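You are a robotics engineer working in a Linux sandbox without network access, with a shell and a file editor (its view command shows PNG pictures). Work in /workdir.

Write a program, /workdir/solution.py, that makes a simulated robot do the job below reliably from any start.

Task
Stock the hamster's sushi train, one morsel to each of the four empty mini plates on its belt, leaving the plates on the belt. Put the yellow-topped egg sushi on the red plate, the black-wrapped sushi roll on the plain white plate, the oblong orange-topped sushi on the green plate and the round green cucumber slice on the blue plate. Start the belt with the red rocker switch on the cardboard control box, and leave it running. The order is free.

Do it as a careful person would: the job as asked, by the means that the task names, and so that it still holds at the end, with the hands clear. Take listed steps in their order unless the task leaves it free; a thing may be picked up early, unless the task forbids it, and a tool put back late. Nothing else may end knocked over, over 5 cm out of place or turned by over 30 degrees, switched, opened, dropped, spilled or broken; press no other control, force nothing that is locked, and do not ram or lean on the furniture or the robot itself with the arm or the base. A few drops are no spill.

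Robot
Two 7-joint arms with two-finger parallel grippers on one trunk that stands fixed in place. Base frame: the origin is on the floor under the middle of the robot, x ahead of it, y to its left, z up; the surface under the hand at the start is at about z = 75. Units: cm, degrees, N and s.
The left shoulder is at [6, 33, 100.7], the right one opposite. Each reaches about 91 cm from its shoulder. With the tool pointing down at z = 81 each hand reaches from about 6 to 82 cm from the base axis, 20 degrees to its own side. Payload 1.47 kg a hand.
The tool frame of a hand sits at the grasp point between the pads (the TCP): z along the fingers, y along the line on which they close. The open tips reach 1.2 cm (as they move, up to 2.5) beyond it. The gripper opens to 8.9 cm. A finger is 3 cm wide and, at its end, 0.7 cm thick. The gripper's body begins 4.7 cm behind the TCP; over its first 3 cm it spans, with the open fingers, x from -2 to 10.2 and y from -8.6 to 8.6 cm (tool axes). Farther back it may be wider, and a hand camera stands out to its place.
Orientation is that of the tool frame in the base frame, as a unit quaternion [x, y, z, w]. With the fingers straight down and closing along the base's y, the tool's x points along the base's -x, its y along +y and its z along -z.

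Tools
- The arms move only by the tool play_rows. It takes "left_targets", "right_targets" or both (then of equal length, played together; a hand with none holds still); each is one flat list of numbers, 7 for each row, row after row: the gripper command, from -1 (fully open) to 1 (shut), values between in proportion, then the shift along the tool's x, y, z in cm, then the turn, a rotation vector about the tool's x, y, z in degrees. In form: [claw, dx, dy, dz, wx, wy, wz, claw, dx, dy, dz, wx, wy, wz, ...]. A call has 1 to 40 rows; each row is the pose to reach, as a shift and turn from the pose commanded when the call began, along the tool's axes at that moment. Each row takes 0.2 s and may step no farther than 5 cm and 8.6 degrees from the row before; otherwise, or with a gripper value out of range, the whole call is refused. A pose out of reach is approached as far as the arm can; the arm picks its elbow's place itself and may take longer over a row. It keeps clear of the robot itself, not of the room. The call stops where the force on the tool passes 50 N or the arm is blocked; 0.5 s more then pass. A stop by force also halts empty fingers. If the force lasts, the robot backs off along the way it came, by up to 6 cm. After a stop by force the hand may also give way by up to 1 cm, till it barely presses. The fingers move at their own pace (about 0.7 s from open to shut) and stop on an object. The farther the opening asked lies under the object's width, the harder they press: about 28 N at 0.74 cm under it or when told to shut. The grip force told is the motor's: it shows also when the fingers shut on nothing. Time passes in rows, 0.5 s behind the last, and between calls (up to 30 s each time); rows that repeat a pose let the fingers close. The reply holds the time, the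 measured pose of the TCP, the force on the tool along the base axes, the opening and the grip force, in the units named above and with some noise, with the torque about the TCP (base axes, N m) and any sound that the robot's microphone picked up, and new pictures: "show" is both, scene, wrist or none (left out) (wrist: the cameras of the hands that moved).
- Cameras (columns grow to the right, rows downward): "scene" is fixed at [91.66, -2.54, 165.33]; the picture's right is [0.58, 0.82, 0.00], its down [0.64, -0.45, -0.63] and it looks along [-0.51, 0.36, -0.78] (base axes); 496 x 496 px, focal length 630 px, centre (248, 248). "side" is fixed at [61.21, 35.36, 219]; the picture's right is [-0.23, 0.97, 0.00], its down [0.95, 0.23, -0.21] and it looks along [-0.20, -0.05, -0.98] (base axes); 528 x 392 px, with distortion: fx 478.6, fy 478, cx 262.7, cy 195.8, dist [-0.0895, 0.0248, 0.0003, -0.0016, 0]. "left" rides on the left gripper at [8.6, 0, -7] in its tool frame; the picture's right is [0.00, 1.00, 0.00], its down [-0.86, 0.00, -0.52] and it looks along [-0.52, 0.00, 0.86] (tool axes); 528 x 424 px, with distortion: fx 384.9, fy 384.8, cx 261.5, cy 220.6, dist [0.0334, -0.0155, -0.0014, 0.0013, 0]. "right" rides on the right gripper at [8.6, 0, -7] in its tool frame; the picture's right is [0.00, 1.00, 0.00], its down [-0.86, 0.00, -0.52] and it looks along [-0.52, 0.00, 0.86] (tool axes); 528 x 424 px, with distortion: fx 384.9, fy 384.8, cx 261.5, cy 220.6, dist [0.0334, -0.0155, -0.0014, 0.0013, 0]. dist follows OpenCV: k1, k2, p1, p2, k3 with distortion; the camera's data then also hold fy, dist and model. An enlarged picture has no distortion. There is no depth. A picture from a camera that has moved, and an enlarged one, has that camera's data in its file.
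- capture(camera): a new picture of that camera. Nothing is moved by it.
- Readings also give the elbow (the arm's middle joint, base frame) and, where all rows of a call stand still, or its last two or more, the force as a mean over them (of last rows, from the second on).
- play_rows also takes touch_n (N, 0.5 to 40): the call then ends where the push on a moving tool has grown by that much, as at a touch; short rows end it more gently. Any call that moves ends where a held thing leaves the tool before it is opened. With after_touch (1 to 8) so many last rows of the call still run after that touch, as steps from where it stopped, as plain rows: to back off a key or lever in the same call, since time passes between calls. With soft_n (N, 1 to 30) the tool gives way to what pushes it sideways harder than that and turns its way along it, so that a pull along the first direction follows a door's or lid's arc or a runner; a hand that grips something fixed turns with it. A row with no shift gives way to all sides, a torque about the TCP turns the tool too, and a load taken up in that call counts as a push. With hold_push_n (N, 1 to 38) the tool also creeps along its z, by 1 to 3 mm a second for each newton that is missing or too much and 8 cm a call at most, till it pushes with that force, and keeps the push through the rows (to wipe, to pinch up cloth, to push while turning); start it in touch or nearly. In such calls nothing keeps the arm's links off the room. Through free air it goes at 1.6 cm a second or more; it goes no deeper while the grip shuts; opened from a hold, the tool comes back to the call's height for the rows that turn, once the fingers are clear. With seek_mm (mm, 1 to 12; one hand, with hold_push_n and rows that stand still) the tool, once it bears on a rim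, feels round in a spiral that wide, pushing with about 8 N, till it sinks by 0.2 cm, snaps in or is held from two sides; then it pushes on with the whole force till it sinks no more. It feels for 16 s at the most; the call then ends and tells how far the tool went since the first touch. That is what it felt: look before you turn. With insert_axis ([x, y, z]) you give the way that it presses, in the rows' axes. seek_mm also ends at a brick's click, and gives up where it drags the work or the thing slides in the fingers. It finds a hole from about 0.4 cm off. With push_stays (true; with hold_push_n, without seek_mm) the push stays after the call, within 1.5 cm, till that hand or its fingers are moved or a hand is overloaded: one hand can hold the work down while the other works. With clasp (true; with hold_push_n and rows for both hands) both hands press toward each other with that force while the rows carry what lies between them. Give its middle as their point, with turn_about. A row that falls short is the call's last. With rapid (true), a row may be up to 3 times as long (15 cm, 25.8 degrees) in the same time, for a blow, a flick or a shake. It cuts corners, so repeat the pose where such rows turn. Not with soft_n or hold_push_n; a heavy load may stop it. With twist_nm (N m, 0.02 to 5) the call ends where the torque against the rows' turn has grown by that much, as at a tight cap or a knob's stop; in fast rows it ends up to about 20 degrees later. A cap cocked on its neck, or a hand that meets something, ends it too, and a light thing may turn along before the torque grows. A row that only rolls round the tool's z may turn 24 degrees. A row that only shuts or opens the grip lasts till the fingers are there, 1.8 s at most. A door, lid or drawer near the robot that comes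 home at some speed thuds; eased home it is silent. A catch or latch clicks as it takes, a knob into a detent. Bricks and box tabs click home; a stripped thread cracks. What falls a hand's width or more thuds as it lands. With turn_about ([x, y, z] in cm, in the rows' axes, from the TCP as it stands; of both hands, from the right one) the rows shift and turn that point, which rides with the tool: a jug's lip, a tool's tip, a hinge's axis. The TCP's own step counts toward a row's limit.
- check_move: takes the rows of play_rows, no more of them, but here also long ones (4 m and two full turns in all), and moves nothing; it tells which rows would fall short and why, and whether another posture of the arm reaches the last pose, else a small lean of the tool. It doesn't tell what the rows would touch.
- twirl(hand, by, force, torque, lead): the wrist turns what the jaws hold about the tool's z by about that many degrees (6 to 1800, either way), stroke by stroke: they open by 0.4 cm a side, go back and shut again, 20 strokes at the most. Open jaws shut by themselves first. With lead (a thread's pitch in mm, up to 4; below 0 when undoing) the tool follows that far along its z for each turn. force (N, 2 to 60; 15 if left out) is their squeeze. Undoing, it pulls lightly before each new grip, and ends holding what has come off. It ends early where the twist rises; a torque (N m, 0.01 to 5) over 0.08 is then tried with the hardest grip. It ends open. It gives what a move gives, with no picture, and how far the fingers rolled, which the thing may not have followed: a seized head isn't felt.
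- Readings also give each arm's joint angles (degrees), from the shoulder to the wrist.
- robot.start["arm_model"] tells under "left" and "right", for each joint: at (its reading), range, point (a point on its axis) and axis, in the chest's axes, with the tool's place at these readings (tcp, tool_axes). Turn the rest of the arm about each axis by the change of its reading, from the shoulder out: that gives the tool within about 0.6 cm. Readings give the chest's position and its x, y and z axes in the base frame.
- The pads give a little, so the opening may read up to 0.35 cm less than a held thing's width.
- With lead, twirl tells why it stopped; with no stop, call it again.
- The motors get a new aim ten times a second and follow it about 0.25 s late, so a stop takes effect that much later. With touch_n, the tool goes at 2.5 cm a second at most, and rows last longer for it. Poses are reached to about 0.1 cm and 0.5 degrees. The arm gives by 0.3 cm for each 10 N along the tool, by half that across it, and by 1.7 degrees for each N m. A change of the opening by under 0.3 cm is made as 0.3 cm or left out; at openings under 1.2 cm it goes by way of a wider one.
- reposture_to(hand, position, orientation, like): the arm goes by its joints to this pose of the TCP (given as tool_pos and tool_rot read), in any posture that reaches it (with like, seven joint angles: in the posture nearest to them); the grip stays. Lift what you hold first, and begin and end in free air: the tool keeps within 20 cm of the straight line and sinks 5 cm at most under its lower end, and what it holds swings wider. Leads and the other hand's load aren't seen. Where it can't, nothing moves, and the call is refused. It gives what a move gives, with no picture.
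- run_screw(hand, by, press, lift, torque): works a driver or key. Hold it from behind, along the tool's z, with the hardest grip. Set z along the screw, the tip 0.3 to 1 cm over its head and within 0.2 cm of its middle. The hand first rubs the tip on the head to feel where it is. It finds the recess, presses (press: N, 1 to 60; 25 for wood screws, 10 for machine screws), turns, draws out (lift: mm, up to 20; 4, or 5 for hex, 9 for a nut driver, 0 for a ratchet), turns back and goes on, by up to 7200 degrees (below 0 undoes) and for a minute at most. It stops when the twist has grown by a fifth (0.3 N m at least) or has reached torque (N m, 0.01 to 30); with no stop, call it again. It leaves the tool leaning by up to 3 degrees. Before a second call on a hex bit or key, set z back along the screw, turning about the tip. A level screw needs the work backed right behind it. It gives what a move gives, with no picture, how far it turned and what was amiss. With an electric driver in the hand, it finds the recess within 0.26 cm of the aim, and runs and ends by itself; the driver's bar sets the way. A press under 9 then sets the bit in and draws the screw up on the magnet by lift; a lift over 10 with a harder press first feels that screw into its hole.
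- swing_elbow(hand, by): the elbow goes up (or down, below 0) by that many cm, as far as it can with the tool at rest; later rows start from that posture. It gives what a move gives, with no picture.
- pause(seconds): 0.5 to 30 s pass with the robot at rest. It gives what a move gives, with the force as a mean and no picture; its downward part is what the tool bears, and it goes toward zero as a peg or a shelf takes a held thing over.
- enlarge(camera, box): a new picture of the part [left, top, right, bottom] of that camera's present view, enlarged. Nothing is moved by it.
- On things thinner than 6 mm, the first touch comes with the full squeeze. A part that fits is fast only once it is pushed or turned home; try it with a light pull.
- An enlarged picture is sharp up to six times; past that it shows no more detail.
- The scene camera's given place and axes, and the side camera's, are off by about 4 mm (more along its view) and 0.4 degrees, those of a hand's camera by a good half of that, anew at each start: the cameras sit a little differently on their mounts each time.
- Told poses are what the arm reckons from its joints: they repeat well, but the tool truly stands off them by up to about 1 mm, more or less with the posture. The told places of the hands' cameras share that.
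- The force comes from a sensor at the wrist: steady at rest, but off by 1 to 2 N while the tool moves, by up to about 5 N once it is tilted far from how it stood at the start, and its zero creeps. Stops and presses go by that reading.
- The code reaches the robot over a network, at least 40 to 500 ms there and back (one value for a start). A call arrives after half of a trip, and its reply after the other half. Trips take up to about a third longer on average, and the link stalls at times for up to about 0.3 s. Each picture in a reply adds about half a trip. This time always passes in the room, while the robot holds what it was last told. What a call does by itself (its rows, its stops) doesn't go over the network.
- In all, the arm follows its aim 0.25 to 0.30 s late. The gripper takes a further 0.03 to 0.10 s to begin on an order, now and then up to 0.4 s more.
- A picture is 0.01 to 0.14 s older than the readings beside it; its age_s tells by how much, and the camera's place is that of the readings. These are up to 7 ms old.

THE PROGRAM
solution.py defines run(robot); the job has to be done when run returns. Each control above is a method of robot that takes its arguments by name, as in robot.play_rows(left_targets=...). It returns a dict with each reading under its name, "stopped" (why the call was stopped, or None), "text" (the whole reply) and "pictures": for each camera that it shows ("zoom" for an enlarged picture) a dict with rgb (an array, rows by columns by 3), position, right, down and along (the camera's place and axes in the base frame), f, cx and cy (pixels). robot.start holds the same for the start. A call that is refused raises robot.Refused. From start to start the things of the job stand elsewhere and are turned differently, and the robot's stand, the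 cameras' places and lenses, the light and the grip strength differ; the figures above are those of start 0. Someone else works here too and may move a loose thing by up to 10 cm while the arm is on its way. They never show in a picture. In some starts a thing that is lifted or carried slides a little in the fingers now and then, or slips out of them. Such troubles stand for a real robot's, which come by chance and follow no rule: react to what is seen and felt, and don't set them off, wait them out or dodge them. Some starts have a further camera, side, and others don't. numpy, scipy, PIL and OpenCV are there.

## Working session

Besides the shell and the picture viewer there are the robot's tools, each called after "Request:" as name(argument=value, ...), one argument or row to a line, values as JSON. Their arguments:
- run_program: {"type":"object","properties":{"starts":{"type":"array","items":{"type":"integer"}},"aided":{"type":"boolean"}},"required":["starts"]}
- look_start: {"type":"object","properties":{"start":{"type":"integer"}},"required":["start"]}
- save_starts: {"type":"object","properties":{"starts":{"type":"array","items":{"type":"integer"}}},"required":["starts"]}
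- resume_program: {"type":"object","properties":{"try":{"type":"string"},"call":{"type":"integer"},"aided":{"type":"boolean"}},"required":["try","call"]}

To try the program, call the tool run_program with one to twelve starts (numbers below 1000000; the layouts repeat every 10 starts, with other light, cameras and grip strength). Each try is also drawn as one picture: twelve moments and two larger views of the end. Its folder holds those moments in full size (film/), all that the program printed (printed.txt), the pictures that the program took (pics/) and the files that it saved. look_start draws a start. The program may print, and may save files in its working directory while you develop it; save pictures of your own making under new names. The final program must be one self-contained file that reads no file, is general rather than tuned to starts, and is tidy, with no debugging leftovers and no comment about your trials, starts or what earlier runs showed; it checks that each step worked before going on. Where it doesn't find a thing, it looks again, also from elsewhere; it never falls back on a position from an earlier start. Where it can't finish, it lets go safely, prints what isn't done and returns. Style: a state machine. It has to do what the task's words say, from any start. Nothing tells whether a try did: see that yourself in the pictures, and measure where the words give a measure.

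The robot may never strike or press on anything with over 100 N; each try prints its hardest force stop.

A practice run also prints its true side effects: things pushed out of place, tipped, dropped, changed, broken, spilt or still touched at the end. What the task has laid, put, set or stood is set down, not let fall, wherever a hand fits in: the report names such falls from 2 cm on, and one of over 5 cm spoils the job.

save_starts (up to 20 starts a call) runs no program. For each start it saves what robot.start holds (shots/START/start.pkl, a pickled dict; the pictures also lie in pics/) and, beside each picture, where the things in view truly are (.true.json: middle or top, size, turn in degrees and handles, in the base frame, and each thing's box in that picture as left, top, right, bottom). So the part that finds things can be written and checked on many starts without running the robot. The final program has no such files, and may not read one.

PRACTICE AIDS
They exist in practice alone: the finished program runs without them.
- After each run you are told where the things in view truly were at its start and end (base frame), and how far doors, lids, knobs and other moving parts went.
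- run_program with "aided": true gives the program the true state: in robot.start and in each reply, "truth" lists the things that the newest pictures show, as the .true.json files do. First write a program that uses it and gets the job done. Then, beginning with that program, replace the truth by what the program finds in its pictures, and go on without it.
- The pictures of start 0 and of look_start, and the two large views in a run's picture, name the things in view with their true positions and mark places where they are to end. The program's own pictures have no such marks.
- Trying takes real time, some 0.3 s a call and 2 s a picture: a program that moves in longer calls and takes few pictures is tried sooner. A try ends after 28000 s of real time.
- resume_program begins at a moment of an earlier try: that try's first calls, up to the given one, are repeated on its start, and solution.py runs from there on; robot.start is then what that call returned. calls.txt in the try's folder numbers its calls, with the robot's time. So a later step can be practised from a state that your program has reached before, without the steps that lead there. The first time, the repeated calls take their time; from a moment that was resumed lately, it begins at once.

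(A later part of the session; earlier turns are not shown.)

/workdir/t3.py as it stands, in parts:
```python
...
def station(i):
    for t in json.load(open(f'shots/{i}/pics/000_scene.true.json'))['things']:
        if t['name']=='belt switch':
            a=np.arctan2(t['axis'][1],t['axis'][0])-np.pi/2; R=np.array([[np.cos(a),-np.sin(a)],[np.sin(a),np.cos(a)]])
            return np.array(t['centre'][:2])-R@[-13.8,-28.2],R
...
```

View /workdir/v/a.png

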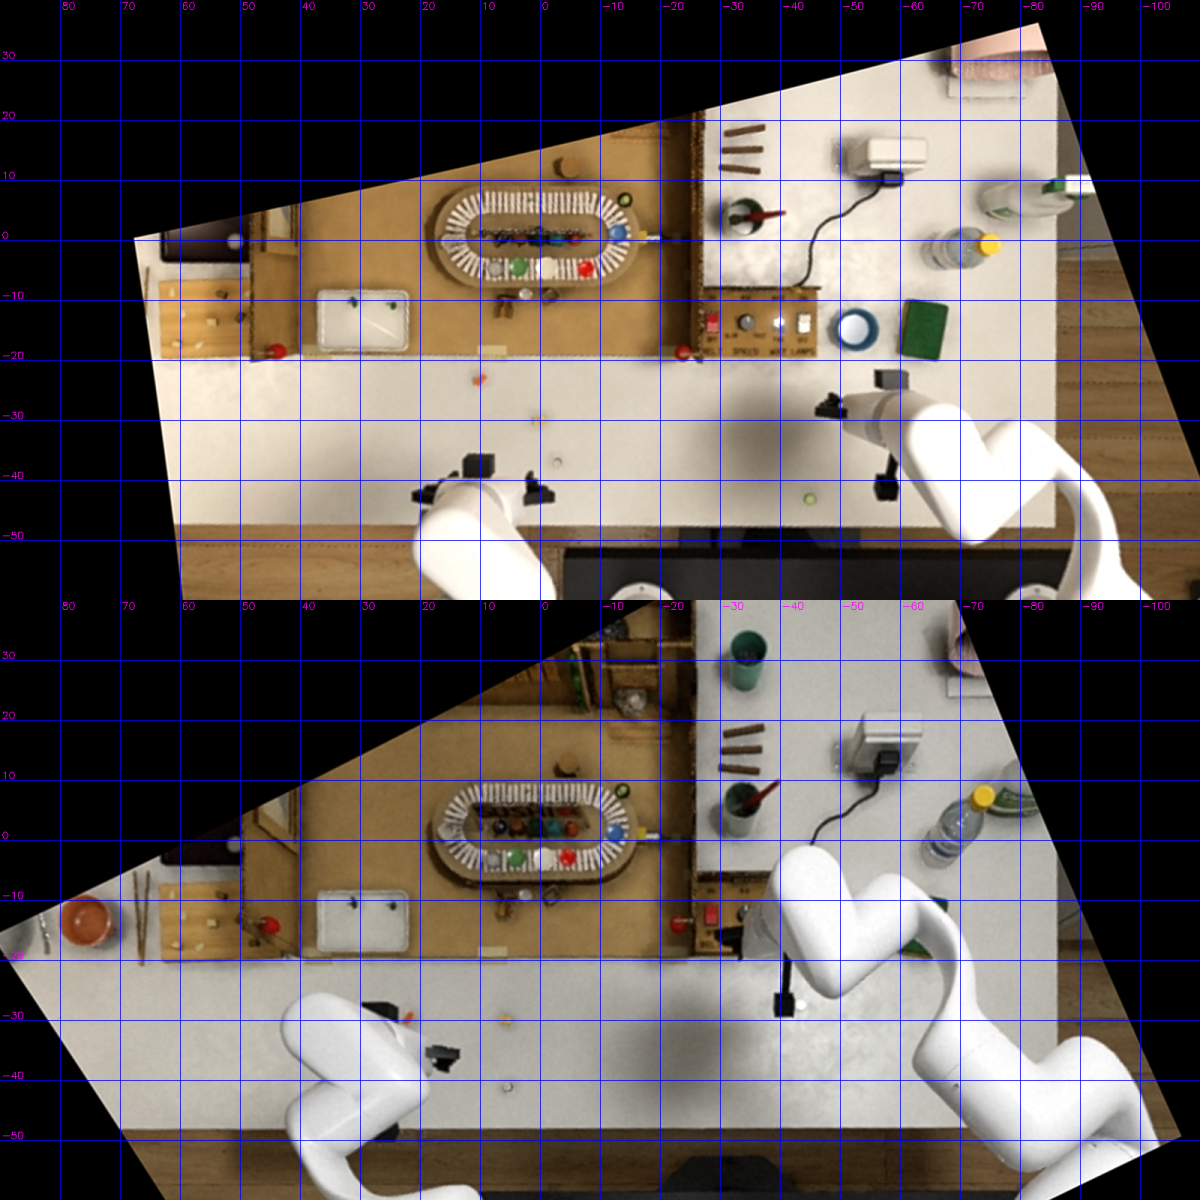

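```bash
cd /workdir
cat > part_a.py <<'E'
"""Stock the four mini plates of the hamster's sushi train, then start its belt.

Lengths are in cm, angles in degrees. A hand's pose is [x, y, z, facing, lean, side]:
the TCP, the bearing of the tool's x (the camera's side), the swing of the fingers
from straight down toward that bearing, and their swing across it.
"""
import itertools
import math
from dataclasses import dataclass, field

import cv2
import numpy as np
from scipy import ndimage, optimize
from scipy.spatial.transform import Rotation

# --------------------------------------------------------------------------- the robot

SHOULDERS = {"left": np.array([6.0, 33.0, 100.7]), "right": np.array([6.0, -33.0, 100.7])}
OUTWARD = {"left": 1, "right": -1}
UPPER_ARM, FOREARM, FOREARM_KINK = 29.77, 35.12, 12.7
WRIST_OFFSET, WRIST_TO_TCP = 7.6, 24.7
FULL_OPENING = 8.9
TIP = 2.5
FINGER_HALF_WIDTH = 1.5
CAMERA_IN_TOOL = np.array([8.6, 0.0, -7.0])
UP = np.array([0.0, 0.0, 1.0])


def wrap(angle, period=360.0):
    return (angle + period / 2) % period - period / 2


def unit(vectors):
    return vectors / np.maximum(np.linalg.norm(vectors, axis=-1, keepdims=True), 1e-9)


def bearing(vector):
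    return np.degrees(np.arctan2(vector[..., 1], vector[..., 0]))


def heading_vector(angle):
    return np.stack([np.cos(np.radians(angle)), np.sin(np.radians(angle))], axis=-1)


def tool_axes(angles):
    """Rotation matrices of the tool for [facing, lean, side]."""
    euler = np.asarray(angles, float) * [1, -1, 1] + [0, 0, 180]
    return Rotation.from_euler("ZYX", euler, degrees=True).as_matrix()


def poses_at(point, angles, in_tool):
    """The poses with these angles that bring a point of the tool to a point in the room."""
    angles = np.asarray(angles, float)
    offset = np.einsum("...ij,...j->...i", tool_axes(angles), np.asarray(in_tool, float))
    return np.concatenate([point - offset, angles], axis=-1)


def shifted(poses, shift):
    moved = np.array(poses, float)
    moved[..., :3] += shift
    return moved


def backed_off(poses, distance):
    return shifted(poses, -distance * tool_axes(poses[..., 3:])[..., 2])


def joint_room(hand, poses):
    """Per pose, with the elbow up: 1 well inside the arm's range, below 0 outside it."""
    poses = np.atleast_2d(poses)
    axes = tool_axes(poses[:, 3:])
    along = axes[..., 2]
    flange = poses[:, :3] - WRIST_TO_TCP * along - SHOULDERS[hand]
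    forearm = unit(flange * [1, 1, 0])
    for _ in range(6):
        across = unit(forearm - np.sum(forearm * along, 1, keepdims=True) * along)
        wrist = flange - WRIST_OFFSET * across
        span = np.linalg.norm(wrist, axis=1)
        at_wrist = (span ** 2 + FOREARM ** 2 - UPPER_ARM ** 2) / (2 * span * FOREARM)
        pitch = np.arcsin(wrist[:, 2] / span) - np.arccos(np.clip(at_wrist, -1, 1))
        pitch = pitch[:, None] - np.radians(FOREARM_KINK)
        forearm = unit(wrist * [1, 1, 0]) * np.cos(pitch) + UP * np.sin(pitch)
    bend = np.degrees(np.arccos(np.clip(np.sum(forearm * along, 1), -1, 1)))
    roll = np.degrees(np.arctan2(np.sum(np.cross(axes[..., 0], across) * along, 1),
                                 np.sum(axes[..., 0] * across, 1)))
    turned = poses[:, 3] - bearing(flange)
    roll = turned + wrap(roll - turned)
    rooms = [(UPPER_ARM + FOREARM - 0.5 - span) / 1.5, (span - 17) / 6,
             (np.linalg.norm(wrist[:, :2], axis=1) - 6) / 8,
             (bend - 12) / 20, (160 - bend) / 20, (162 - np.abs(roll)) / 30]
    return np.minimum(np.min(rooms, axis=0), 1)


def hand_spheres(opening):
    """The hand as balls [x, y, z, radius] in the tool frame."""
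    pad = opening / 2
    half = [(x, pad + 0.36, z, 0.4) for x in (-1.15, -0.4, 0.4, 1.15) for z in (2.1, 1.4)]
    half += [(x, pad + 0.9, z, 1.0) for x in (-0.7, 0.7) for z in (0.3, -1.0)]
    half += [(0, pad + 1.4, -2.5, 1.4), (0, pad + 3.0, -3.9, 1.4), (0, pad + 4.6, -4.9, 1.2),
             (0, pad + 3.8, -7.0, 1.4), (0, 1.0, -6.5, 2.5), (0, 3.0, -6.8, 2.5),
             (0, 2.4, -9.5, 3.3), (0, 1.0, -13.0, 4.0),
             (-4.5, 1.3, -8.8, 2.0), (-4.5, 1.3, -10.8, 2.0)]
    mirrored = [(x, -y, z, r) for x, y, z, r in half]
    middle = [(0, 0, -18, 4.4), (0, 0, -24, 6.0), (9.0, 0, -7.9, 2.3), (6.0, 0, -10.3, 1.2)]
    return np.array(half + mirrored + middle)


# ---------------------------------------------------------------- the cardboard restaurant
# Its frame: the origin is on the table under the middle of the belt, u points away from
# the open front, v along the belt to the left. Heights are above the table.

TABLE_Z = 75.0
TABLE_FRONT, FLOOR_FRONT, RIGHT_WALL, LEFT_WALL = -47.5, -19.5, -25.2, 40.0
FLOOR_HEIGHT, BELT_HEIGHT, PLATE_FLOOR, PLATE_RIM = 0.4, 5.6, 5.75, 6.0
BELT_RADIUS, BELT_HALF_STRAIGHT, BELT_HALF_WIDTH, COUNTER_RADIUS = 5.0, 8.2, 1.65, 8.0
SWITCH_AT, SWITCH_HEIGHT, SWITCH_SIZE = np.array([-13.8, -28.2]), 4.95, (3.2, 1.9)

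# Solid from the table up: [u from, u to, v from, v to, rounding, height].
FIXTURES = np.array([
    [-19.6, 38.0, -25.5, -24.9, 0.0, 17.4],     # right wall
    [-19.6, 38.0, 39.5, 40.5, 0.0, 17.4],       # left wall
    [22.0, 38.0, -25.0, 40.0, 0.0, 18.0],       # back of the shop
    [-18.0, -18.0, -22.9, -22.9, 1.5, 16.8],    # lanterns
    [-18.0, -18.0, 37.7, 37.7, 1.5, 16.8],
    [-19.5, 22.0, -25.0, 40.0, 0.0, FLOOR_HEIGHT],
    [0.0, 0.0, -8.2, 8.2, COUNTER_RADIUS, BELT_HEIGHT],
    [0.1, 0.3, -8.5, 8.5, 0.4, 14.2],           # sign
    [-0.6, 0.0, -6.0, 5.8, 1.3, 8.0],           # ornaments under it
    [5.7, 5.7, -14.1, -14.1, 1.3, 7.0],         # plant
    [-0.3, -0.3, -22.0, -17.0, 1.2, 3.6],       # motor
    [-11.4, -11.4, 5.4, 5.4, 2.2, 3.8],         # stools and crate
    [12.0, 12.0, -4.5, -4.5, 1.8, 3.8],
    [-9.6, -9.6, -2.0, -2.0, 1.8, 2.1],
    [-18.8, -8.8, 21.7, 36.7, 0.0, 2.2],        # tray
    [-20.1, -8.2, -45.2, -25.5, 0.0, 4.2],      # control box, its back and its other controls
    [-8.5, -8.0, -45.2, -25.5, 0.0, 8.1],
    [-13.8, -13.8, -33.7, -33.7, 1.2, 6.1],
    [-14.7, -13.8, -39.0, -39.0, 0.6, 7.3],
    [-15.4, -12.2, -44.0, -42.0, 0.0, 5.4],
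    [-20.2, -9.0, -68.0, -48.0, 0.0, 3.3],      # things beside the restaurant
    [-1.0, 36.0, -60.0, -29.0, 0.0, 16.0],
    [-6.0, 36.0, -90.0, -62.0, 0.0, 27.0],
    [-20.0, 30.0, 41.0, 65.0, 0.0, 4.0],
    [-20.0, 30.0, 65.0, 110.0, 0.0, 12.0],
])


@dataclass
class Shop:
    """Where the restaurant stands, and what keeps the hand away in and around it."""
    origin: np.ndarray
    heading: float
    table_z: float = TABLE_Z

    def turn(self):
        (cos, sin) = heading_vector(self.heading)
        return np.array([[cos, -sin, 0], [sin, cos, 0], [0, 0, 1]])

    def to_shop(self, points):
        return (np.asarray(points, float) - [*self.origin, self.table_z]) @ self.turn()

    def to_room(self, points):
        return np.asarray(points, float) @ self.turn().T + [*self.origin, self.table_z]

    def disc(self, top, radius):
        """An obstacle round a point in the room that reaches up to it."""
        u, v, height = self.to_shop(top)
        return [u, u, v, v, radius, height]

    def obstacles(self, loose=(), above=-1.0):
        columns = [self.disc(shoulder + 6 * UP, 8.0) for shoulder in SHOULDERS.values()]
        every = np.vstack([FIXTURES, *columns, *loose])
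        return every[every[:, 5] > above]

    def gaps(self, points, obstacles):
        """Level distance and height from each obstacle's top to each point."""
        local = self.to_shop(points)[..., None, :].astype(np.float32)
        boxes = obstacles.astype(np.float32)
        du = np.maximum(np.maximum(boxes[:, 0] - local[..., 0], local[..., 0] - boxes[:, 1]), 0)
        dv = np.maximum(np.maximum(boxes[:, 2] - local[..., 1], local[..., 1] - boxes[:, 3]), 0)
        return np.maximum(np.hypot(du, dv) - boxes[:, 4], 0), local[..., 2] - boxes[:, 5]

    def hand_gaps(self, poses, opening, obstacles):
        poses, balls = np.atleast_2d(poses), hand_spheres(opening)
        centres = poses[:, None, :3] + balls[:, :3] @ tool_axes(poses[:, 3:]).transpose(0, 2, 1)
        return *self.gaps(centres, obstacles), balls[:, 3, None]

    def clearance(self, poses, opening, obstacles):
        """Per pose, the hand's least distance from the obstacles."""
        level, height, radii = self.hand_gaps(poses, opening, obstacles)
        return (np.hypot(level, np.maximum(height, 0)) - radii).min(axis=(1, 2))

    def lift_needed(self, poses, opening, obstacles, margin):
        """Per pose, how far the hand must rise to pass the obstacles with this margin."""
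        level, height, radii = self.hand_gaps(poses, opening, obstacles)
        chord = (radii + margin) ** 2 - level ** 2
        return np.where(chord > 0, np.sqrt(np.abs(chord)) - height, -99).max(axis=(1, 2))

    def in_sight(self, eyes, target, radius, obstacles):
        """Per eye, whether a disc of this radius round the target is in plain view."""
        rim = target + radius * np.array([[1, 0, 0], [-1, 0, 0], [0, 1, 0], [0, -1, 0]])
        share = np.linspace(0.02, 1, 36)[:, None, None]
        lines = rim + share * (np.atleast_2d(eyes)[:, None, None] - rim)
        tall = obstacles[obstacles[:, 5] > target[2] - self.table_z + 0.5]
        level, height = self.gaps(lines, tall)
        return ~((level < 0.15) & (height < 0.15)).any(axis=(1, 2, 3))


def belt_offset(local):
    """Distance of points in the shop's frame from the line that the belt runs round."""
    return np.hypot(local[..., 0], np.maximum(np.abs(local[..., 1]) - BELT_HALF_STRAIGHT, 0))


BELT_LENGTH = 4 * BELT_HALF_STRAIGHT + 2 * math.pi * BELT_RADIUS


def belt_points(travel, offset=BELT_RADIUS):
    """[u, v] at these distances along the belt, from the right end of its front run."""
    half, along = np.divmod(np.asarray(travel, float) % BELT_LENGTH, BELT_LENGTH / 2)
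    straight = np.minimum(along, 2 * BELT_HALF_STRAIGHT)
    angle = (along - straight) / BELT_RADIUS
    points = np.stack([-offset * np.cos(angle),
                       straight - BELT_HALF_STRAIGHT + offset * np.sin(angle)], axis=-1)
    return points * (1 - 2 * half)[..., None]


def support_height(local):
    """Height of the surface at a point in the shop's frame."""
    if belt_offset(local) < COUNTER_RADIUS:
        return BELT_HEIGHT
    inside = local[0] > FLOOR_FRONT and RIGHT_WALL < local[1] < LEFT_WALL
    return FLOOR_HEIGHT if inside else 0.0


# ------------------------------------------------------------------------------ routes

def sample_line(waypoints, step, turn_step=7.0):
    """Poses through the waypoints, close enough together to be rows."""
    poses = [np.asarray(waypoints[0], float)]
    for start, end in zip(waypoints, waypoints[1:]):
        turn = abs(end[3] - start[3]) + np.linalg.norm(end[4:] - start[4:])
        count = max(np.linalg.norm(end[:3] - start[:3]) / step, turn / turn_step, 1e-3)
        poses += list(np.linspace(start, end, math.ceil(count) + 1)[1:])
    return np.array(poses)


def plan_route(shop, hand, start, goal, opening, obstacles, loaded):
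    """Waypoints over and round the obstacles, or None. A load is carried low."""
    margin = 1.3 if loaded else 2.2
    table = [[-200, 200, -200, 200, 0, 0.4]]
    obstacles = np.vstack([obstacles, table])

    def before_shop(pose):
        u, v, height = shop.to_shop(pose[:3])
        return shop.to_room([min(u, FLOOR_FRONT - 11), v, height])

    best, least = None, np.inf
    for vias in ([], [before_shop(goal)], [before_shop(start), before_shop(goal)]):
        corners = np.array([start[:3], *vias, goal[:3]])
        lengths = np.r_[0, np.cumsum(np.linalg.norm(np.diff(corners[:, :2], axis=0), axis=1) + 1e-3)]
        corners = [np.r_[corner[:2], (start + share * (goal - start))[2:]]
                   for corner, share in zip(corners, lengths / lengths[-1])]
        poses = sample_line(corners, 2.0, 6.0)
        travel = np.r_[0, np.cumsum(np.linalg.norm(np.diff(poses[:, :2], axis=0), axis=1))]
        if loaded:
            poses[1:-1, 2] = min(start[2], goal[2])
        heights = poses[:, 2] + np.maximum(shop.lift_needed(poses, opening, obstacles, margin), 0)
        heights = ndimage.maximum_filter1d(heights, 3)
        heights = (heights - 1.2 * np.abs(travel[:, None] - travel)).max(axis=1)
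        poses[:, 2] = np.minimum(np.maximum.accumulate(heights),
                                 np.maximum.accumulate(heights[::-1])[::-1])
        cost = np.sum(np.diff(travel) * (1 + 0.4 * loaded * (poses[1:, 2] - shop.table_z - TIP)))
        cost += 2 * poses[:, 2].max()
        room = joint_room(hand, np.vstack([start, goal, poses]))
        if room[2:].min() >= min(0, room[:2].min()) - 0.25 and cost < least:
            best, least = [start, poses[0], *poses, poses[-1], goal], cost
    return best
E
cat > part_m.py <<'E'


# ------------------------------------------------------------------------------ the arms

class Setback(Exception):
    """A step did not work out; the state machine decides how to go on."""


class Arms:
    """The robot's calls, in terms of poses and openings."""

    def __init__(self, robot):
        self.robot = robot
        self.reply = robot.start
        self.asked_opening = {hand: robot.start[f"{hand}_opening"] for hand in SHOULDERS}

    def reading(self, hand, name):
        return self.reply[f"{hand}_{name}"]

    def frame(self, hand):
        rotation = Rotation.from_quat(self.reading(hand, "tool_rot"))
        return np.array(self.reading(hand, "tool_pos"), float), rotation

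    def pose(self, hand):
        """The measured pose, its facing counted the way that the last joint is wound."""
        position, rotation = self.frame(hand)
        facing, pitch, roll = rotation.as_euler("ZYX", degrees=True)
        wound = bearing(position - SHOULDERS[hand]) + OUTWARD[hand] * self.reading(hand, "joint angles")[6]
        return np.array([*position, wound + wrap(facing - wound), -pitch, wrap(roll - 180)])

    def rows(self, hand, poses):
        position, rotation = self.frame(hand)
        poses = np.atleast_2d(poses)
        shifts = rotation.inv().apply(poses[:, :3] - position)
        turns = (rotation.inv() * Rotation.from_matrix(tool_axes(poses[:, 3:]))).as_rotvec(degrees=True)
        claw = np.clip(1 - 2 * self.asked_opening[hand] / FULL_OPENING, -1, 1)
        return np.column_stack([np.full(len(poses), claw), shifts, turns]).ravel().tolist()

    def play(self, hand, rows, **options):
        self.reply = self.robot.play_rows(**{f"{hand}_targets": rows}, **options)
        return self.reply["stopped"]

    def follow(self, hand, waypoints, step=3.0, **options):
        """Go through the waypoints; returns why the arm stopped early, or None."""
        ahead = list(waypoints)
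        while ahead:
            here = self.pose(hand)
            poses = sample_line([here, *ahead], step)[1:]
            near = np.abs(poses[:, 3:] - here[3:]).sum(axis=1) < 170
            count = min(40, len(poses) if near.all() else max(int(np.argmin(near)), 1))
            stopped = self.play(hand, self.rows(hand, poses[:count]), **options)
            if stopped:
                return stopped
            if self.off_by(hand, poses[count - 1]) > 1.5:
                return "the arm fell short"
            ahead = list(poses[count:])
        return None

    def off_by(self, hand, pose):
        """How far the fingertips are from where this pose has them, at the worst."""
        position, rotation = self.frame(hand)
        turn = (rotation.inv() * Rotation.from_matrix(tool_axes(pose[3:]))).magnitude()
        return np.linalg.norm(position - pose[:3]) + 2 * TIP * turn

    def can_follow(self, hand, waypoints):
        keep = np.unique(np.linspace(0, len(waypoints) - 1, 40).round().astype(int))
        try:
            verdict = self.robot.check_move(**{f"{hand}_targets": self.rows(hand, np.array(waypoints)[keep])})
        except self.robot.Refused:
            return False
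        return "fall short" not in verdict["text"]

    def set_opening(self, hand, opening):
        self.asked_opening[hand] = opening
        self.play(hand, self.rows(hand, self.pose(hand))[:1] + [0.0] * 6)

    def pause(self, seconds):
        self.reply = self.robot.pause(seconds=seconds)
E
cat > part_x.py <<'E'

import pickle
MORS={'egg':('egg mini sushi','red mini plate',1.11,1.1),'roll':('mini sushi roll','white mini plate',1.39,1.1),'carrot':('carrot mini sushi','green mini plate',1.11,1.1),'cucumber':('cucumber slice','blue mini plate',1.95,0.5)}
def grip_point(lean):
    lean=np.asarray(lean,float)
    corner=np.stack([-FINGER_HALF_WIDTH*np.sign(lean),0*lean,TIP+0*lean],-1)
    inward=np.stack([np.cos(np.radians(lean)),0*lean,np.sin(np.radians(lean))],-1)
    return corner+0.4*np.sign(lean)[...,None]*inward
def options(shop,hand,point,facings,lean,opening,obs,radius):
    az=bearing(point-SHOULDERS[hand]); f=az+wrap(np.array(facings,float)-az)
    ang=np.column_stack([f,0*f+lean,0*f]); P=poses_at(point,ang,grip_point(ang[:,1])); Q=backed_off(P,7)
    room=np.minimum(joint_room(hand,P),joint_room(hand,Q))
    cl=np.minimum(shop.clearance(P,opening,obs),shop.clearance(Q,opening,obs))
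    see=shop.in_sight(Q[:,:3]+tool_axes(ang)@CAMERA_IN_TOOL,point+0.3*UP,radius,obs)
    cost=3*(1-room)+4*np.maximum(1.5-cl,0)+3*~see+np.abs(f-az)/200
    cost[(room<0)|(cl<0.35)]=np.inf
    k=np.argmin(cost); return cost[k],P[k],cl[k],see[k]
def run(robot):
    A=Arms(robot); T={}; n=[0]
    def upd(r):
        for t in r.get('truth',[]): T[t['name']]=t
    upd(robot.start)
    def shot(cam,name,box=None):
        o=robot.capture(camera=cam) if box is None else robot.enlarge(camera=cam,box=box); upd(o)
        p=dict(o['pictures'][cam if box is None else 'zoom']); p['truth']=o.get('truth'); p['state']={k:v for k,v in A.reply.items() if k not in('pictures','text','arm_model','truth')}
        n[0]+=1; pickle.dump(p,open(f'{n[0]:02d}_{name}.pkl','wb'))
    t=T['belt switch']; hd=bearing(np.array(t['axis']))-90; shop=Shop(np.zeros(2),hd); shop.origin=np.array(t['centre'][:2])-shop.to_room([*SWITCH_AT,0])[:2]
    def park(h):
        az=OUTWARD[h]*75.; return np.array([*(SHOULDERS[h][:2]+40*heading_vector(az)),110,az,0,0])
    def go(h,goal,loaded=False,obs=None):
        r=plan_route(shop,h,A.pose(h),goal,A.asked_opening[h],shop.obstacles() if obs is None else obs,loaded)
        if r is None: print('NO ROUTE',A.pose(h).round(),goal.round()); r=[goal]
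        ok=A.can_follow(h,r[1:] or r)
        s=A.follow(h,r[1:] or r,4.0)
        j=np.array(A.reading(h,'joint angles'))
        if s or not ok or abs(j[2])>25: print('  go',h,ok,s,'zmax %.1f'%max(p[2] for p in r),j.round())
        return s
    for h in SHOULDERS: go(h,park(h))
    shot('scene','scene')
    cur=None
    def use(h):
        nonlocal cur
        if cur and cur!=h: go(cur,park(cur))
        cur=h
    c=shop.to_room([0,0,BELT_HEIGHT]); h=min(SHOULDERS,key=lambda h:np.linalg.norm(c-SHOULDERS[h])); use(h)
    az=bearing(c-SHOULDERS[h]); e=shop.to_room([-3,0,36]); go(h,poses_at(e,[az,35,0],CAMERA_IN_TOOL)); shot(h,'belt')
    for m,(name,plate,w,ht) in MORS.items():
      for attempt in range(4):
        t=T[name]; p=np.array([*t['centre'][:2],t['foot_top_z'][0]+0.1]); q=np.array([*T[plate]['centre'][:2],75+PLATE_RIM+0.1])
        if t['tilt']>20: print(m,'tilted',t); break
        loose=[shop.disc(np.array([*T[o[0]]['centre'][:2],T[o[0]]['foot_top_z'][1]]),1.0) for k,o in MORS.items() if k!=m and o[0] in T]
        fs=[t['yaw'],t['yaw']+180] if m in('egg','carrot') else np.arange(0,360,15)
        best=None
        for h in SHOULDERS:
            for lean in (0,10,15,20,25,30,35,40,-10,-15,-20,-25):
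                a=options(shop,h,p,fs,lean,w+1.8,shop.obstacles(loose,p[2]-75),1); b=options(shop,h,q,np.arange(0,360,10),lean,w+0.6,shop.obstacles(loose,PLATE_RIM),1.6)
                cost=a[0]+b[0]+abs(lean)/15+(h!=cur)*0.5
                if best is None or cost<best[0]: best=(cost,h,a,b)
        cost,h,a,b=best; print(m,h,'cost %.1f'%cost,a[1][3:].round(),'cl %.1f'%a[2],b[1][3:].round(),'cl %.1f'%b[2],b[3])
        if cost==np.inf: break
        use(h); A.set_opening(h,w+1.8); P=a[1]; Q=b[1]
        go(h,backed_off(P,7)); shot(h,m+'_look')
        A.follow(h,[backed_off(P,2.2)]); shot(h,m+'_near')
        if np.linalg.norm(np.array(T[name]['centre'][:2])-p[:2])>0.3: print('moved'); A.follow(h,[backed_off(P,7)]); continue
        A.follow(h,[shifted(P,0.3*UP)],1.0); s=A.follow(h,[shifted(P,-0.5*UP)],0.1,touch_n=2.5)
        print('  touch dz %.2f'%(A.pose(h)[2]-P[2]+0.1),bool(s),A.reading(h,'wrist_force'),end=' ')
        A.follow(h,[shifted(A.pose(h),(0.08 if m=='cucumber' else 0.15)*UP)])
        A.set_opening(h,w-0.2); print('grip',A.reading(h,'opening'),A.reading(h,'grasp_force'),end=' ')
        s=A.follow(h,[shifted(A.pose(h),2*UP)],1.0); print('lift',s,A.reading(h,'opening'),A.reading(h,'grasp_force'))
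        shot(h,m+'_lift',[182,190,342,350])
        if not s and A.reading(h,'grasp_force')>1:
            s=go(h,backed_off(Q,7),True,shop.obstacles(loose)); shot(h,m+'_plate'); print('  carried',A.reading(h,'opening'),A.reading(h,'grasp_force'),T[name]['centre'],T[name]['tilt'],'expect',(A.pose(h)[:3]+tool_axes(A.pose(h)[3:])@grip_point(Q[4])+(ht/2-0.1)*UP).round(1))
        if s or A.reading(h,'grasp_force')<1:
            A.pause(1); shot('scene',m+'_lost'); print('  LOST at',A.pose(h).round(1),T[name]['centre'],T[name]['tilt']); A.set_opening(h,4); A.follow(h,[backed_off(A.pose(h),7)]);shot(h,m+'_lost'); continue
        s=A.follow(h,[shifted(Q,1.2*UP)],1.5); s=s or A.follow(h,[Q],0.2,touch_n=2); 
        A.set_opening(h,w+0.6); A.follow(h,[shifted(Q,1.5*UP),backed_off(Q,7)],1.5); shot(h,m+'_placed')
        print('  placed',s,(np.array(T[name]['centre'])-T[plate]['centre']).round(1),T[name]['tilt'],'plate',(T[plate]['centre'][:2]-q[:2]).round(1))
        break
    sw=shop.to_room([*(SWITCH_AT+[1.0,0]),SWITCH_HEIGHT]); best=None
    ang=np.array(list(itertools.product(np.arange(-60,61,15)+shop.heading,range(20,45,5),range(-40,41,10))),float)
    corners=np.array([[x,y,TIP] for x in(-1.5,1.5) for y in(-.7,.7)])
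    low=corners[np.argmin((tool_axes(ang)@corners.T)[:,2],axis=1)]
    P=poses_at(sw,ang,low); cl=shop.clearance(P,0,shop.obstacles(above=5))
    for h in SHOULDERS:
        room=np.minimum(joint_room(h,P),joint_room(h,shifted(P,4*UP))); cost=3*(1-room)-np.minimum(cl,1.5)*4+np.abs(ang[:,2])/30+ang[:,1]/40; cost[room<0]=np.inf; k=np.argmin(cost)
        if best is None or cost[k]<best[0]: best=(cost[k],h,P[k],cl[k])
    _,h,P,c=best; print('switch',h,P.round(),c); use(h); A.set_opening(h,0); go(h,backed_off(P,8)); shot(h,'switch')
    A.follow(h,[shifted(P,0.8*UP)]); s=A.follow(h,[shifted(P,-0.5*UP)],0.15,touch_n=2)
    for k in range(14):
        print('  dz %.2f'%(A.pose(h)[2]-P[2]),A.reading(h,'wrist_force'),[l for l in A.reply['text'].split('\n') if 'sound' in l or 'hear' in l],end=';')
        if A.reading(h,'wrist_force')[2]>22: break
        A.play(h,[1.0,*A.frame(h)[1].inv().apply(-0.12*UP).tolist(),0,0,0])
    A.follow(h,[shifted(P,1.5*UP),backed_off(P,8)]); shot(h,'switched'); print('\nnow',T['belt switch']['now'])
    go(h,park(h))
    for k in range(2):
        shot('scene','end'); print(A.reply['clock'],shop.to_shop(T['blue mini plate']['centre']).round(1)); A.pause(2)
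E
cat part_a.py part_m.py part_x.py > solution.py; python3 -c "import solution"
```

```text
(no output)
```

Request:
run_program(
  starts=[4,5],
  aided=true,
)

```text
start 4: the program ran to its end; ended at 248 s after 157 calls; force stops 0; side effects: nigiri egg broken; cucumber broken; picture: runs/004_start4/film.png
truly, at the start (base frame, cm): egg mini sushi middle [24.0, 46.8, 75.5], turned 57.0 degrees; red mini plate middle [75.2, 47.2, 80.8], turned -104.0 degrees; mini sushi roll middle [25.1, 41.6, 75.5], turned -110.0 degrees; white mini plate middle [64.8, 48.5, 80.8], turned -90.0 degrees; carrot mini sushi middle [43.7, 26.8, 75.5], turned 74.0 degrees; green mini plate middle [65.0, 53.0, 80.8], turned -90.0 degrees; cucumber slice middle [46.3, 44.7, 75.2], turned 128.0 degrees; blue mini plate middle [68.8, 37.2, 80.8], turned -90.0 degrees; belt switch middle [56.2, 21.8, 79.8], turned to -11.0 degrees (shut -11.0, open 11.0); direction lever middle [55.5, 11.0, 81.4], turned to -24.0 degrees (shut -24.0, open 24.0); lantern switch middle [56.2, 7.0, 79.8], turned to -11.0 degrees (shut -11.0, open 11.0); lap reset button middle [61.4, 8.4, 81.4], slid to -0.0 (shut 0.0, open 0.2); speed dial middle [56.2, 16.3, 80.2], turned to 0.0 degrees (shut -120.0, open 120.0); water dish middle [55.0, -2.0, 76.5], turned -90.0 degrees; sponge middle [55.0, -13.0, 76.6]; dusting brush middle [73.0, 15.2, 83.1], turned -91.0 degrees
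truly, at the end (base frame, cm): egg mini sushi middle [29.8, 43.6, 75.5], turned 63.0 degrees; red mini plate middle [69.5, 63.1, 80.8], turned -8.0 degrees; mini sushi roll middle [74.3, 38.9, 81.3], turned 139.0 degrees; white mini plate middle [74.2, 38.9, 80.8], turned 55.0 degrees; carrot mini sushi middle [70.2, 36.9, 81.4], turned 44.0 degrees; green mini plate middle [70.3, 37.0, 80.8], turned 4.0 degrees; cucumber slice middle [59.5, 37.1, 75.8], turned 76.0 degrees; blue mini plate middle [75.1, 52.0, 80.8], turned 14.0 degrees; belt switch middle [56.2, 21.8, 79.8], turned to 11.0 degrees (shut -11.0, open 11.0)
truly, parts that move: belt switch turns from -11 (shut) to 11 (open) degrees: -11 at the start, -11 to 11 on the way, 11 at the end; direction lever turns from -24 (shut) to 24 (open) degrees: -24 at the start, -24 to -24 on the way, -24 at the end; lantern switch turns from -11 (shut) to 11 (open) degrees: -11 at the start, -11 to -11 on the way, -11 at the end; lap reset button slides from 0 (shut) to 2 (open) mm: -0 at the start, -0 to -0 on the way, -0 at the end; speed dial turns from -120 (shut) to 120 (open) degrees: 0 at the start, 0 to 0 on the way, 0 at the end

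  LOST at [  29.5   43.    78.7 -116.9    9.8    0. ] [29.8, 43.6, 75.5] 0
egg left cost 9.8 [-117.   10.   -0.] cl 0.9 [10. 10.  0.] cl 0.5 True
  touch dz 0.03 True [0.0, 0.0, 1.1] grip 0.91 0.0 lift None 0.91 0.1
  LOST at [ 2.95e+01  4.30e+01  7.99e+01 -1.17e+02  1.02e+01  1.00e-01] [29.8, 43.6, 75.5] 0
egg left cost 9.8 [-117.   10.   -0.] cl 0.9 [10. 10.  0.] cl 0.5 True
  go left True None zmax 86.8 [  -4.  -25.  -25.  160.   -6.   52. -139.]
  touch dz 0.02 True [0.1, -0.2, 0.4] grip 0.89 0.1 lift None 0.84 0.1
  LOST at [  29.5   43.    79.9 -117.4   10.1   -0.2] [29.8, 43.6, 75.5] 0
roll left cost 5.5 [ 30. -25.   0.] cl 3.1 [130. -25.   0.] cl 0.7 True
  touch dz -0.02 True [0.2, 0.1, 0.4] grip 1.25 2.1 lift None 1.25 2.2
  carried 1.25 2.2 [62.8, 50.9, 87.8] 1 expect [62.9 50.9 88. ]
  placed None [-0.1  0.   0.5] 0 plate [0. 0.]
carrot left cost 6.7 [74. 30.  0.] cl 1.4 [-50.  30.  -0.] cl 0.7 True
  go left True None zmax 91.3 [  0.   1.  29. 141. -38.  53. 131.]
  touch dz -0.02 True [-0.1, 0.1, -0.2] grip 1.01 2.2 lift None 1.01 2.1
  go left True None zmax 90.2 [  -7.   31.  -31.   94.   51.   66. -109.]
  carried 1.01 2.1 [62.7, 55.8, 87.6] 0 expect [62.8 55.7 87.6]
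  placed None [-0.1  0.1  0.6] 3 plate [0. 0.]
cucumber left cost 1.0 [15.  0.  0.] cl 2.1 [50.  0.  0.] cl 1.4 True
  go left True None zmax 90.1 [ 32.   2. -48. 137.   2.  42.  -3.]
  touch dz -0.05 True [-0.4, -0.1, 0.2] grip 1.85 1.5 lift None 1.85 1.9
  go left True None zmax 90.6 [ 24.  41. -40.  78.  26.  70.  32.]
  carried 1.73 0.0 [59.5, 37.1, 75.8] 180 expect [68.8 37.1 88.3]
  LOST at [68.8 37.1 90.6 49.9  0.2  0.2] [59.5, 37.1, 75.8] 180
cucumber tilted {'name': 'cucumber slice', 'centre': [59.5, 37.1, 75.8], 'size': [1.9, 1.9, 0.5], 'yaw': 76.0, 'tilt': 180, 'foot_top_z': [75.6, 76.1]}
switch left [ 57.  21.  83. -30.  20.  40.] 1.2399922370910645
  go left True None zmax 97.5 [ 71.   8. -40. 133. -61.  42.  57.]
  dz 0.24 [-0.3, -0.2, -0.1] [];  dz 0.22 [-0.2, 0.1, 1.9] [];  dz 0.19 [-0.9, 0.3, 4.3] [];  dz 0.14 [-1.4, 0.5, 5.7] [];  dz 0.01 [0.9, 1.1, 5.5] [];  dz -0.03 [0.6, 1.0, 6.9] [];  dz -0.29 [1.0, 0.7, 3.8] [];  dz -0.32 [0.2, 0.4, 5.1] [];  dz -0.39 [-0.6, 0.6, 7.4] [];  dz -0.39 [-1.6, 0.9, 10.3] [];  dz -0.39 [-2.4, 1.1, 12.4] [];  dz -0.40 [-3.4, 1.2, 14.8] [];  dz -0.40 [-4.1, 1.4, 16.9] [];  dz -0.41 [-4.9, 1.6, 19.1] [];
now 11.0
  go left True None zmax 110.0 [ 27. -61. -54. 106. -50. 111.  46.]
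241.0 [ -2.1 -12.5   5.8]
244.5 [ 5.1 -7.7  5.8]

start 5: the program ran to its end; ended at 212 s after 164 calls; force stops 0; side effects: cucumber broken; picture: runs/004_start5/film.png
truly, at the start (base frame, cm): egg mini sushi middle [43.7, 21.6, 75.5], turned -17.0 degrees; red mini plate middle [79.7, 37.1, 80.8], turned -82.0 degrees; mini sushi roll middle [41.8, 29.8, 75.5], turned 67.0 degrees; white mini plate middle [79.8, 43.5, 80.8], turned -90.0 degrees; carrot mini sushi middle [48.0, 39.6, 75.5], turned 114.0 degrees; green mini plate middle [80.0, 48.0, 80.8], turned -90.0 degrees; cucumber slice middle [54.0, 35.9, 75.2], turned -100.0 degrees; blue mini plate middle [83.8, 32.2, 80.8], turned -90.0 degrees; belt switch middle [71.2, 16.8, 79.8], turned to -11.0 degrees (shut -11.0, open 11.0); direction lever middle [70.4, 6.0, 81.4], turned to -24.0 degrees (shut -24.0, open 24.0); lantern switch middle [71.2, 2.0, 79.8], turned to -11.0 degrees (shut -11.0, open 11.0); speed dial middle [71.2, 11.3, 80.2], turned to 0.0 degrees (shut -120.0, open 120.0); lap reset button middle [76.4, 3.4, 81.4], slid to -0.0 (shut 0.0, open 0.2); water dish middle [70.0, -7.0, 76.5], turned -90.0 degrees; sponge middle [70.0, -18.0, 76.6]; lid middle [83.0, -21.0, 96.0], turned -90.0 degrees
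truly, at the end (base frame, cm): egg mini sushi middle [82.0, 32.6, 81.4], turned -94.0 degrees; red mini plate middle [82.1, 32.6, 80.8], turned -26.0 degrees; mini sushi roll middle [79.7, 38.4, 81.3], turned -7.0 degrees; white mini plate middle [79.8, 38.4, 80.8], turned -89.0 degrees; carrot mini sushi middle [79.9, 43.0, 81.4], turned -179.0 degrees; green mini plate middle [79.9, 42.9, 80.8], turned -89.0 degrees; cucumber slice middle [54.1, 35.9, 75.2], turned -100.0 degrees; blue mini plate middle [88.5, 33.4, 80.8], turned -32.0 degrees; belt switch middle [71.2, 16.8, 79.8], turned to 11.0 degrees (shut -11.0, open 11.0)
truly, parts that move: belt switch turns from -11 (shut) to 11 (open) degrees: -11 at the start, -11 to 11 on the way, 11 at the end; direction lever turns from -24 (shut) to 24 (open) degrees: -24 at the start, -24 to -24 on the way, -24 at the end; lantern switch turns from -11 (shut) to 11 (open) degrees: -11 at the start, -11 to -11 on the way, -11 at the end; speed dial turns from -120 (shut) to 120 (open) degrees: 0 at the start, 0 to 0 on the way, 0 at the end; lap reset button slides from 0 (shut) to 2 (open) mm: -0 at the start, -0 to -0 on the way, -0 at the end
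  -9.  22. 149. -24.  44. 111.]
  touch dz 0.01 True [-0.1, 0.1, 0.4] grip 1.22 1.7 lift None 1.22 2.0
  go left True None zmax 90.5 [-33.  45.  35.  76. -29.  47.   6.]
  carried 1.22 2.1 [77.4, 43.6, 88.3] 0 expect [77.4 43.6 88.3]
  placed None [-0.1  0.   0.5] 0 plate [0. 0.]
carrot left cost 4.6 [-66.  25.  -0.] cl 3.3 [ 0. 25.  0.] cl 0.9 True
  go left True None zmax 90.6 [-110.   41.   86.  139.  -24.   41.  -72.]
  touch dz -0.01 True [0.4, 0.6, 0.7] grip 0.99 3.3 lift None 0.99 3.2
  go left True None zmax 90.3 [-35.  42.  29.  83. -20.  36.  -2.]
  carried 0.99 3.6 [77.0, 48.3, 87.9] 0 expect [77.  48.2 87.9]
  placed None [0.  0.1 0.6] 3 plate [0. 0.]
cucumber left cost 2.8 [-60.  30.  -0.] cl 8.3 [40. 30.  0.] cl 1.4 True
  go left True None zmax 90.3 [-96.  39.  78. 136. -15.  31. -70.]
  touch dz -0.04 True [0.3, 0.1, 0.6] grip 1.67 25.7 lift stopped in row 2 (left hand): the held thing left the tool; the commanded pose is now the measured one 1.8 0.1
  LOST at [ 53.8  36.2  79.7 -60.   30.1  -0.2] [54.1, 35.9, 75.2] 0
cucumber left cost 2.8 [-60.  30.  -0.] cl 8.2 [40. 30.  0.] cl 1.4 True
  go left True None zmax 85.8 [-95.  39.  78. 135. -15.  32. -70.]
  touch dz -0.03 True [0.6, 0.4, 0.5] grip 1.8 0.0 lift None 1.8 0.1
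  LOST at [ 53.9  36.2  79.9 -60.   30.1  -0.3] [54.1, 35.9, 75.2] 0
cucumber left cost 2.8 [-60.  30.  -0.] cl 8.2 [40. 30.  0.] cl 1.4 True
  go left True None zmax 86.0 [-95.  38.  78. 136. -15.  31. -70.]
  touch dz -0.03 True [0.3, -0.1, 0.7] grip 1.8 0.1 lift None 1.8 0.1
  LOST at [ 53.9  36.2  80.  -60.4  30.    0.3] [54.1, 35.9, 75.2] 0
cucumber left cost 2.8 [-60.  30.  -0.] cl 8.2 [40. 30.  0.] cl 1.4 True
  go left True None zmax 86.0 [-95.  38.  78. 136. -14.  31. -70.]
  touch dz 0.00 True [0.3, 0.0, 0.6] grip 1.8 0.0 lift None 1.8 0.1
  LOST at [ 53.9  36.1  79.9 -59.8  29.8  -0.1] [54.1, 35.9, 75.2] 0
switch left [ 72.  16.  83. -30.  20.  40.] 1.2399922370910645
  go left True None zmax 88.4 [ -1.  37.  38.  96. -78.  63.  52.]
  dz 0.31 [0.1, -0.1, 1.1] [];  dz 0.29 [0.1, 0.2, 2.6] [];  dz 0.27 [-0.2, 0.4, 4.1] [];  dz 0.26 [-1.0, 0.7, 5.4] [];  dz 0.22 [-1.6, 1.2, 7.0] [];  dz 0.18 [-2.3, 1.3, 7.8] [];  dz 0.05 [-0.8, 1.2, 8.3] [];  dz 0.04 [-1.1, 1.1, 9.1] [];  dz -0.26 [0.8, 0.2, 6.4] [];  dz -0.29 [-0.1, 0.8, 7.6] [];  dz -0.29 [-1.0, 0.6, 9.2] [];  dz -0.29 [-1.7, 0.5, 10.7] [];  dz -0.30 [-2.3, 0.9, 11.8] [];  dz -0.30 [-3.7, 1.4, 14.6] [];
now 11.0
206.9 [-5.1 -3.7  5.8]
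209.6 [ -3.6 -11.4   5.8]
```

```bash
cd /workdir; head -12 runs/004_start4/printed.txt | cut -c1-250; head -10 runs/004_start5/printed.txt| cut -c1-250; ls runs/004_start4/*.pkl runs/004_start5/*.pkl | xargs -n1 basename | tr '\n' ' '
```

```text
  go right False None zmax 110.0 [-35. -18. -33. 110. -10.  85.  10.]
egg left cost 11.7 [ 57. -10.   0.] cl 1.1 [170. -10.   0.] cl 1.2 False
moved
egg left cost 9.8 [-117.   10.   -0.] cl 0.9 [10. 10.  0.] cl 0.5 True
  touch dz 0.01 True [-0.3, -0.1, 0.8] grip 0.6 19.7 lift stopped in row 1 (left hand): the held thing left the tool; the commanded pose is now the measured one 0.96 0.1
  LOST at [  29.5   43.    78.7 -116.9    9.8    0. ] [29.8, 43.6, 75.5] 0
egg left cost 9.8 [-117.   10.   -0.] cl 0.9 [10. 10.  0.] cl 0.5 True
  touch dz 0.03 True [0.0, 0.0, 1.1] grip 0.91 0.0 lift None 0.91 0.1
  LOST at [ 2.95e+01  4.30e+01  7.99e+01 -1.17e+02  1.02e+01  1.00e-01] [29.8, 43.6, 75.5] 0
egg left cost 9.8 [-117.   10.   -0.] cl 0.9 [10. 10.  0.] cl 0.5 True
  go left True None zmax 86.8 [  -4.  -25.  -25.  160.   -6.   52. -139.]
  touch dz 0.02 True [0.1, -0.2, 0.4] grip 0.89 0.1 lift None 0.84 0.1
  go left True None zmax 110.0 [-30. -20. -37. 110. -12.  86.  11.]
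  go right False None zmax 110.0 [-43. -17. -27. 110.  -8.  85.   7.]
egg left cost 2.9 [-17. -25.  -0.] cl 4.4 [-150.  -25.   -0.] cl 1.5 True
  touch dz 0.02 True [-0.2, -0.1, 0.5] grip 0.85 0.0 lift None 0.85 1.0
  placed None [0.  0.1 0.6] 1 plate [0. 0.]
roll left cost 4.0 [75. 20.  0.] cl 7.8 [ 0. 20.  0.] cl 0.9 True
  go left False None zmax 91.5 [ -4.  -9.  22. 149. -24.  44. 111.]
  touch dz 0.01 True [-0.1, 0.1, 0.4] grip 1.22 1.7 lift None 1.22 2.0
  go left True None zmax 90.5 [-33.  45.  35.  76. -29.  47.   6.]
  carried 1.22 2.1 [77.4, 43.6, 88.3] 0 expect [77.4 43.6 88.3]
01_scene.pkl 02_belt.pkl 03_egg_look.pkl 04_egg_near.pkl 05_egg_look.pkl 06_egg_near.pkl 07_egg_lift.pkl 08_egg_lost.pkl 09_egg_lost.pkl 10_egg_look.pkl 11_egg_near.pkl 12_egg_lift.pkl 13_egg_lost.pkl 14_egg_lost.pkl 15_egg_look.pkl 16_egg_near.pkl 17_egg_lift.pkl 18_egg_lost.pkl 19_egg_lost.pkl 20_roll_look.pkl 21_roll_near.pkl 22_roll_lift.pkl 23_roll_plate.pkl 24_roll_placed.pkl 25_carrot_look.pkl 26_carrot_near.pkl 27_carrot_lift.pkl 28_carrot_plate.pkl 29_carrot_placed.pkl 30_cucumber_look.pkl 31_cucumber_near.pkl 32_cucumber_lift.pkl 33_cucumber_plate.pkl 34_cucumber_lost.pkl 35_cucumber_lost.pkl 36_switch.pkl 37_switched.pkl 38_end.pkl 39_end.pkl 01_scene.pkl 02_belt.pkl 03_egg_look.pkl 04_egg_near.pkl 05_egg_lift.pkl 06_egg_placed.pkl 07_roll_look.pkl 08_roll_near.pkl 09_roll_lift.pkl 10_roll_plate.pkl 11_roll_placed.pkl 12_carrot_look.pkl 13_carrot_near.pkl 14_carrot_lift.pkl 15_carrot_plate.pkl 16_carrot_placed.pkl 17_cucumber_look.pkl 18_cucumber_near.pkl 19_cucumber_lift.pkl 20_cucumber_lost.pkl 21_cucumber_lost.pkl 22_cucumber_look.pkl 23_cucumber_near.pkl 24_cucumber_lift.pkl 25_cucumber_lost.pkl 26_cucumber_lost.pkl 27_cucumber_look.pkl 28_cucumber_near.pkl 29_cucumber_lift.pkl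 30_cucumber_lost.pkl 31_cucumber_lost.pkl 32_cucumber_look.pkl 33_cucumber_near.pkl 34_cucumber_lift.pkl 35_cucumber_lost.pkl 36_cucumber_lost.pkl 37_switch.pkl 38_switched.pkl 39_end.pkl 40_end.pkl 
```

```bash
cd /workdir
python3 - <<'E'
s=open('/workdir/part_x.py').read()
head=s[:s.index("    c=shop.to_room([0,0,BELT_HEIGHT])")]
open('/workdir/part_x0.py','w').write(head)
E
cat part_a.py part_m.py part_x0.py > solution.py; cat >> solution.py <<'E'
    def rd(h): return '%.2f/%.1f'%(A.reading(h,'opening'),A.reading(h,'grasp_force'))
    h='left'; use(h); out=[]
    for m,(name,plate,w,ht) in MORS.items():
        for k,lean in enumerate((0,0,0,15,15,30,30,30)):
            t=T[name]; p=np.array([*t['centre'][:2],75.1])
            fs=[t['yaw'],t['yaw']+180] if m in('egg','carrot') else np.arange(0,360,15)
            P=options(shop,h,p,fs,lean,w+1.8,shop.obstacles([],1),1)[1]
            A.set_opening(h,w+1.4); go(h,shifted(P,1.5*UP)); upd(robot.capture(camera=h))
            if np.linalg.norm(np.array(T[name]['centre'][:2])-p[:2])>0.3: continue
            A.follow(h,[shifted(P,0.3*UP)],1.0); s=A.follow(h,[shifted(P,-0.5*UP)],0.1,touch_n=2.5)
            A.follow(h,[shifted(A.pose(h),0.1*UP)]); z=A.pose(h)[2]-P[2]+.1
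            l=f'{m} {lean} z {z:.2f} '
            A.set_opening(h,w+0.25); l+=rd(h)+' '
            A.set_opening(h,w-0.2); l+=rd(h)+' '
            A.pause(0.5); l+=rd(h)+' '
            G=A.pose(h); s=A.follow(h,[shifted(G,1*UP)],1.0); l+=rd(h)+' '+str(s); upd(robot.capture(camera=h)); l+=' %.1f'%(T[name]['centre'][2]-75)
            A.follow(h,[shifted(G,0.05*UP)],0.5); A.set_opening(h,w+1.4); A.follow(h,[shifted(G,1.5*UP)]); upd(A.reply)
            out.append(l)
    open('log.txt','w').write('\n'.join(out))
E
```

```text
(no output)
```

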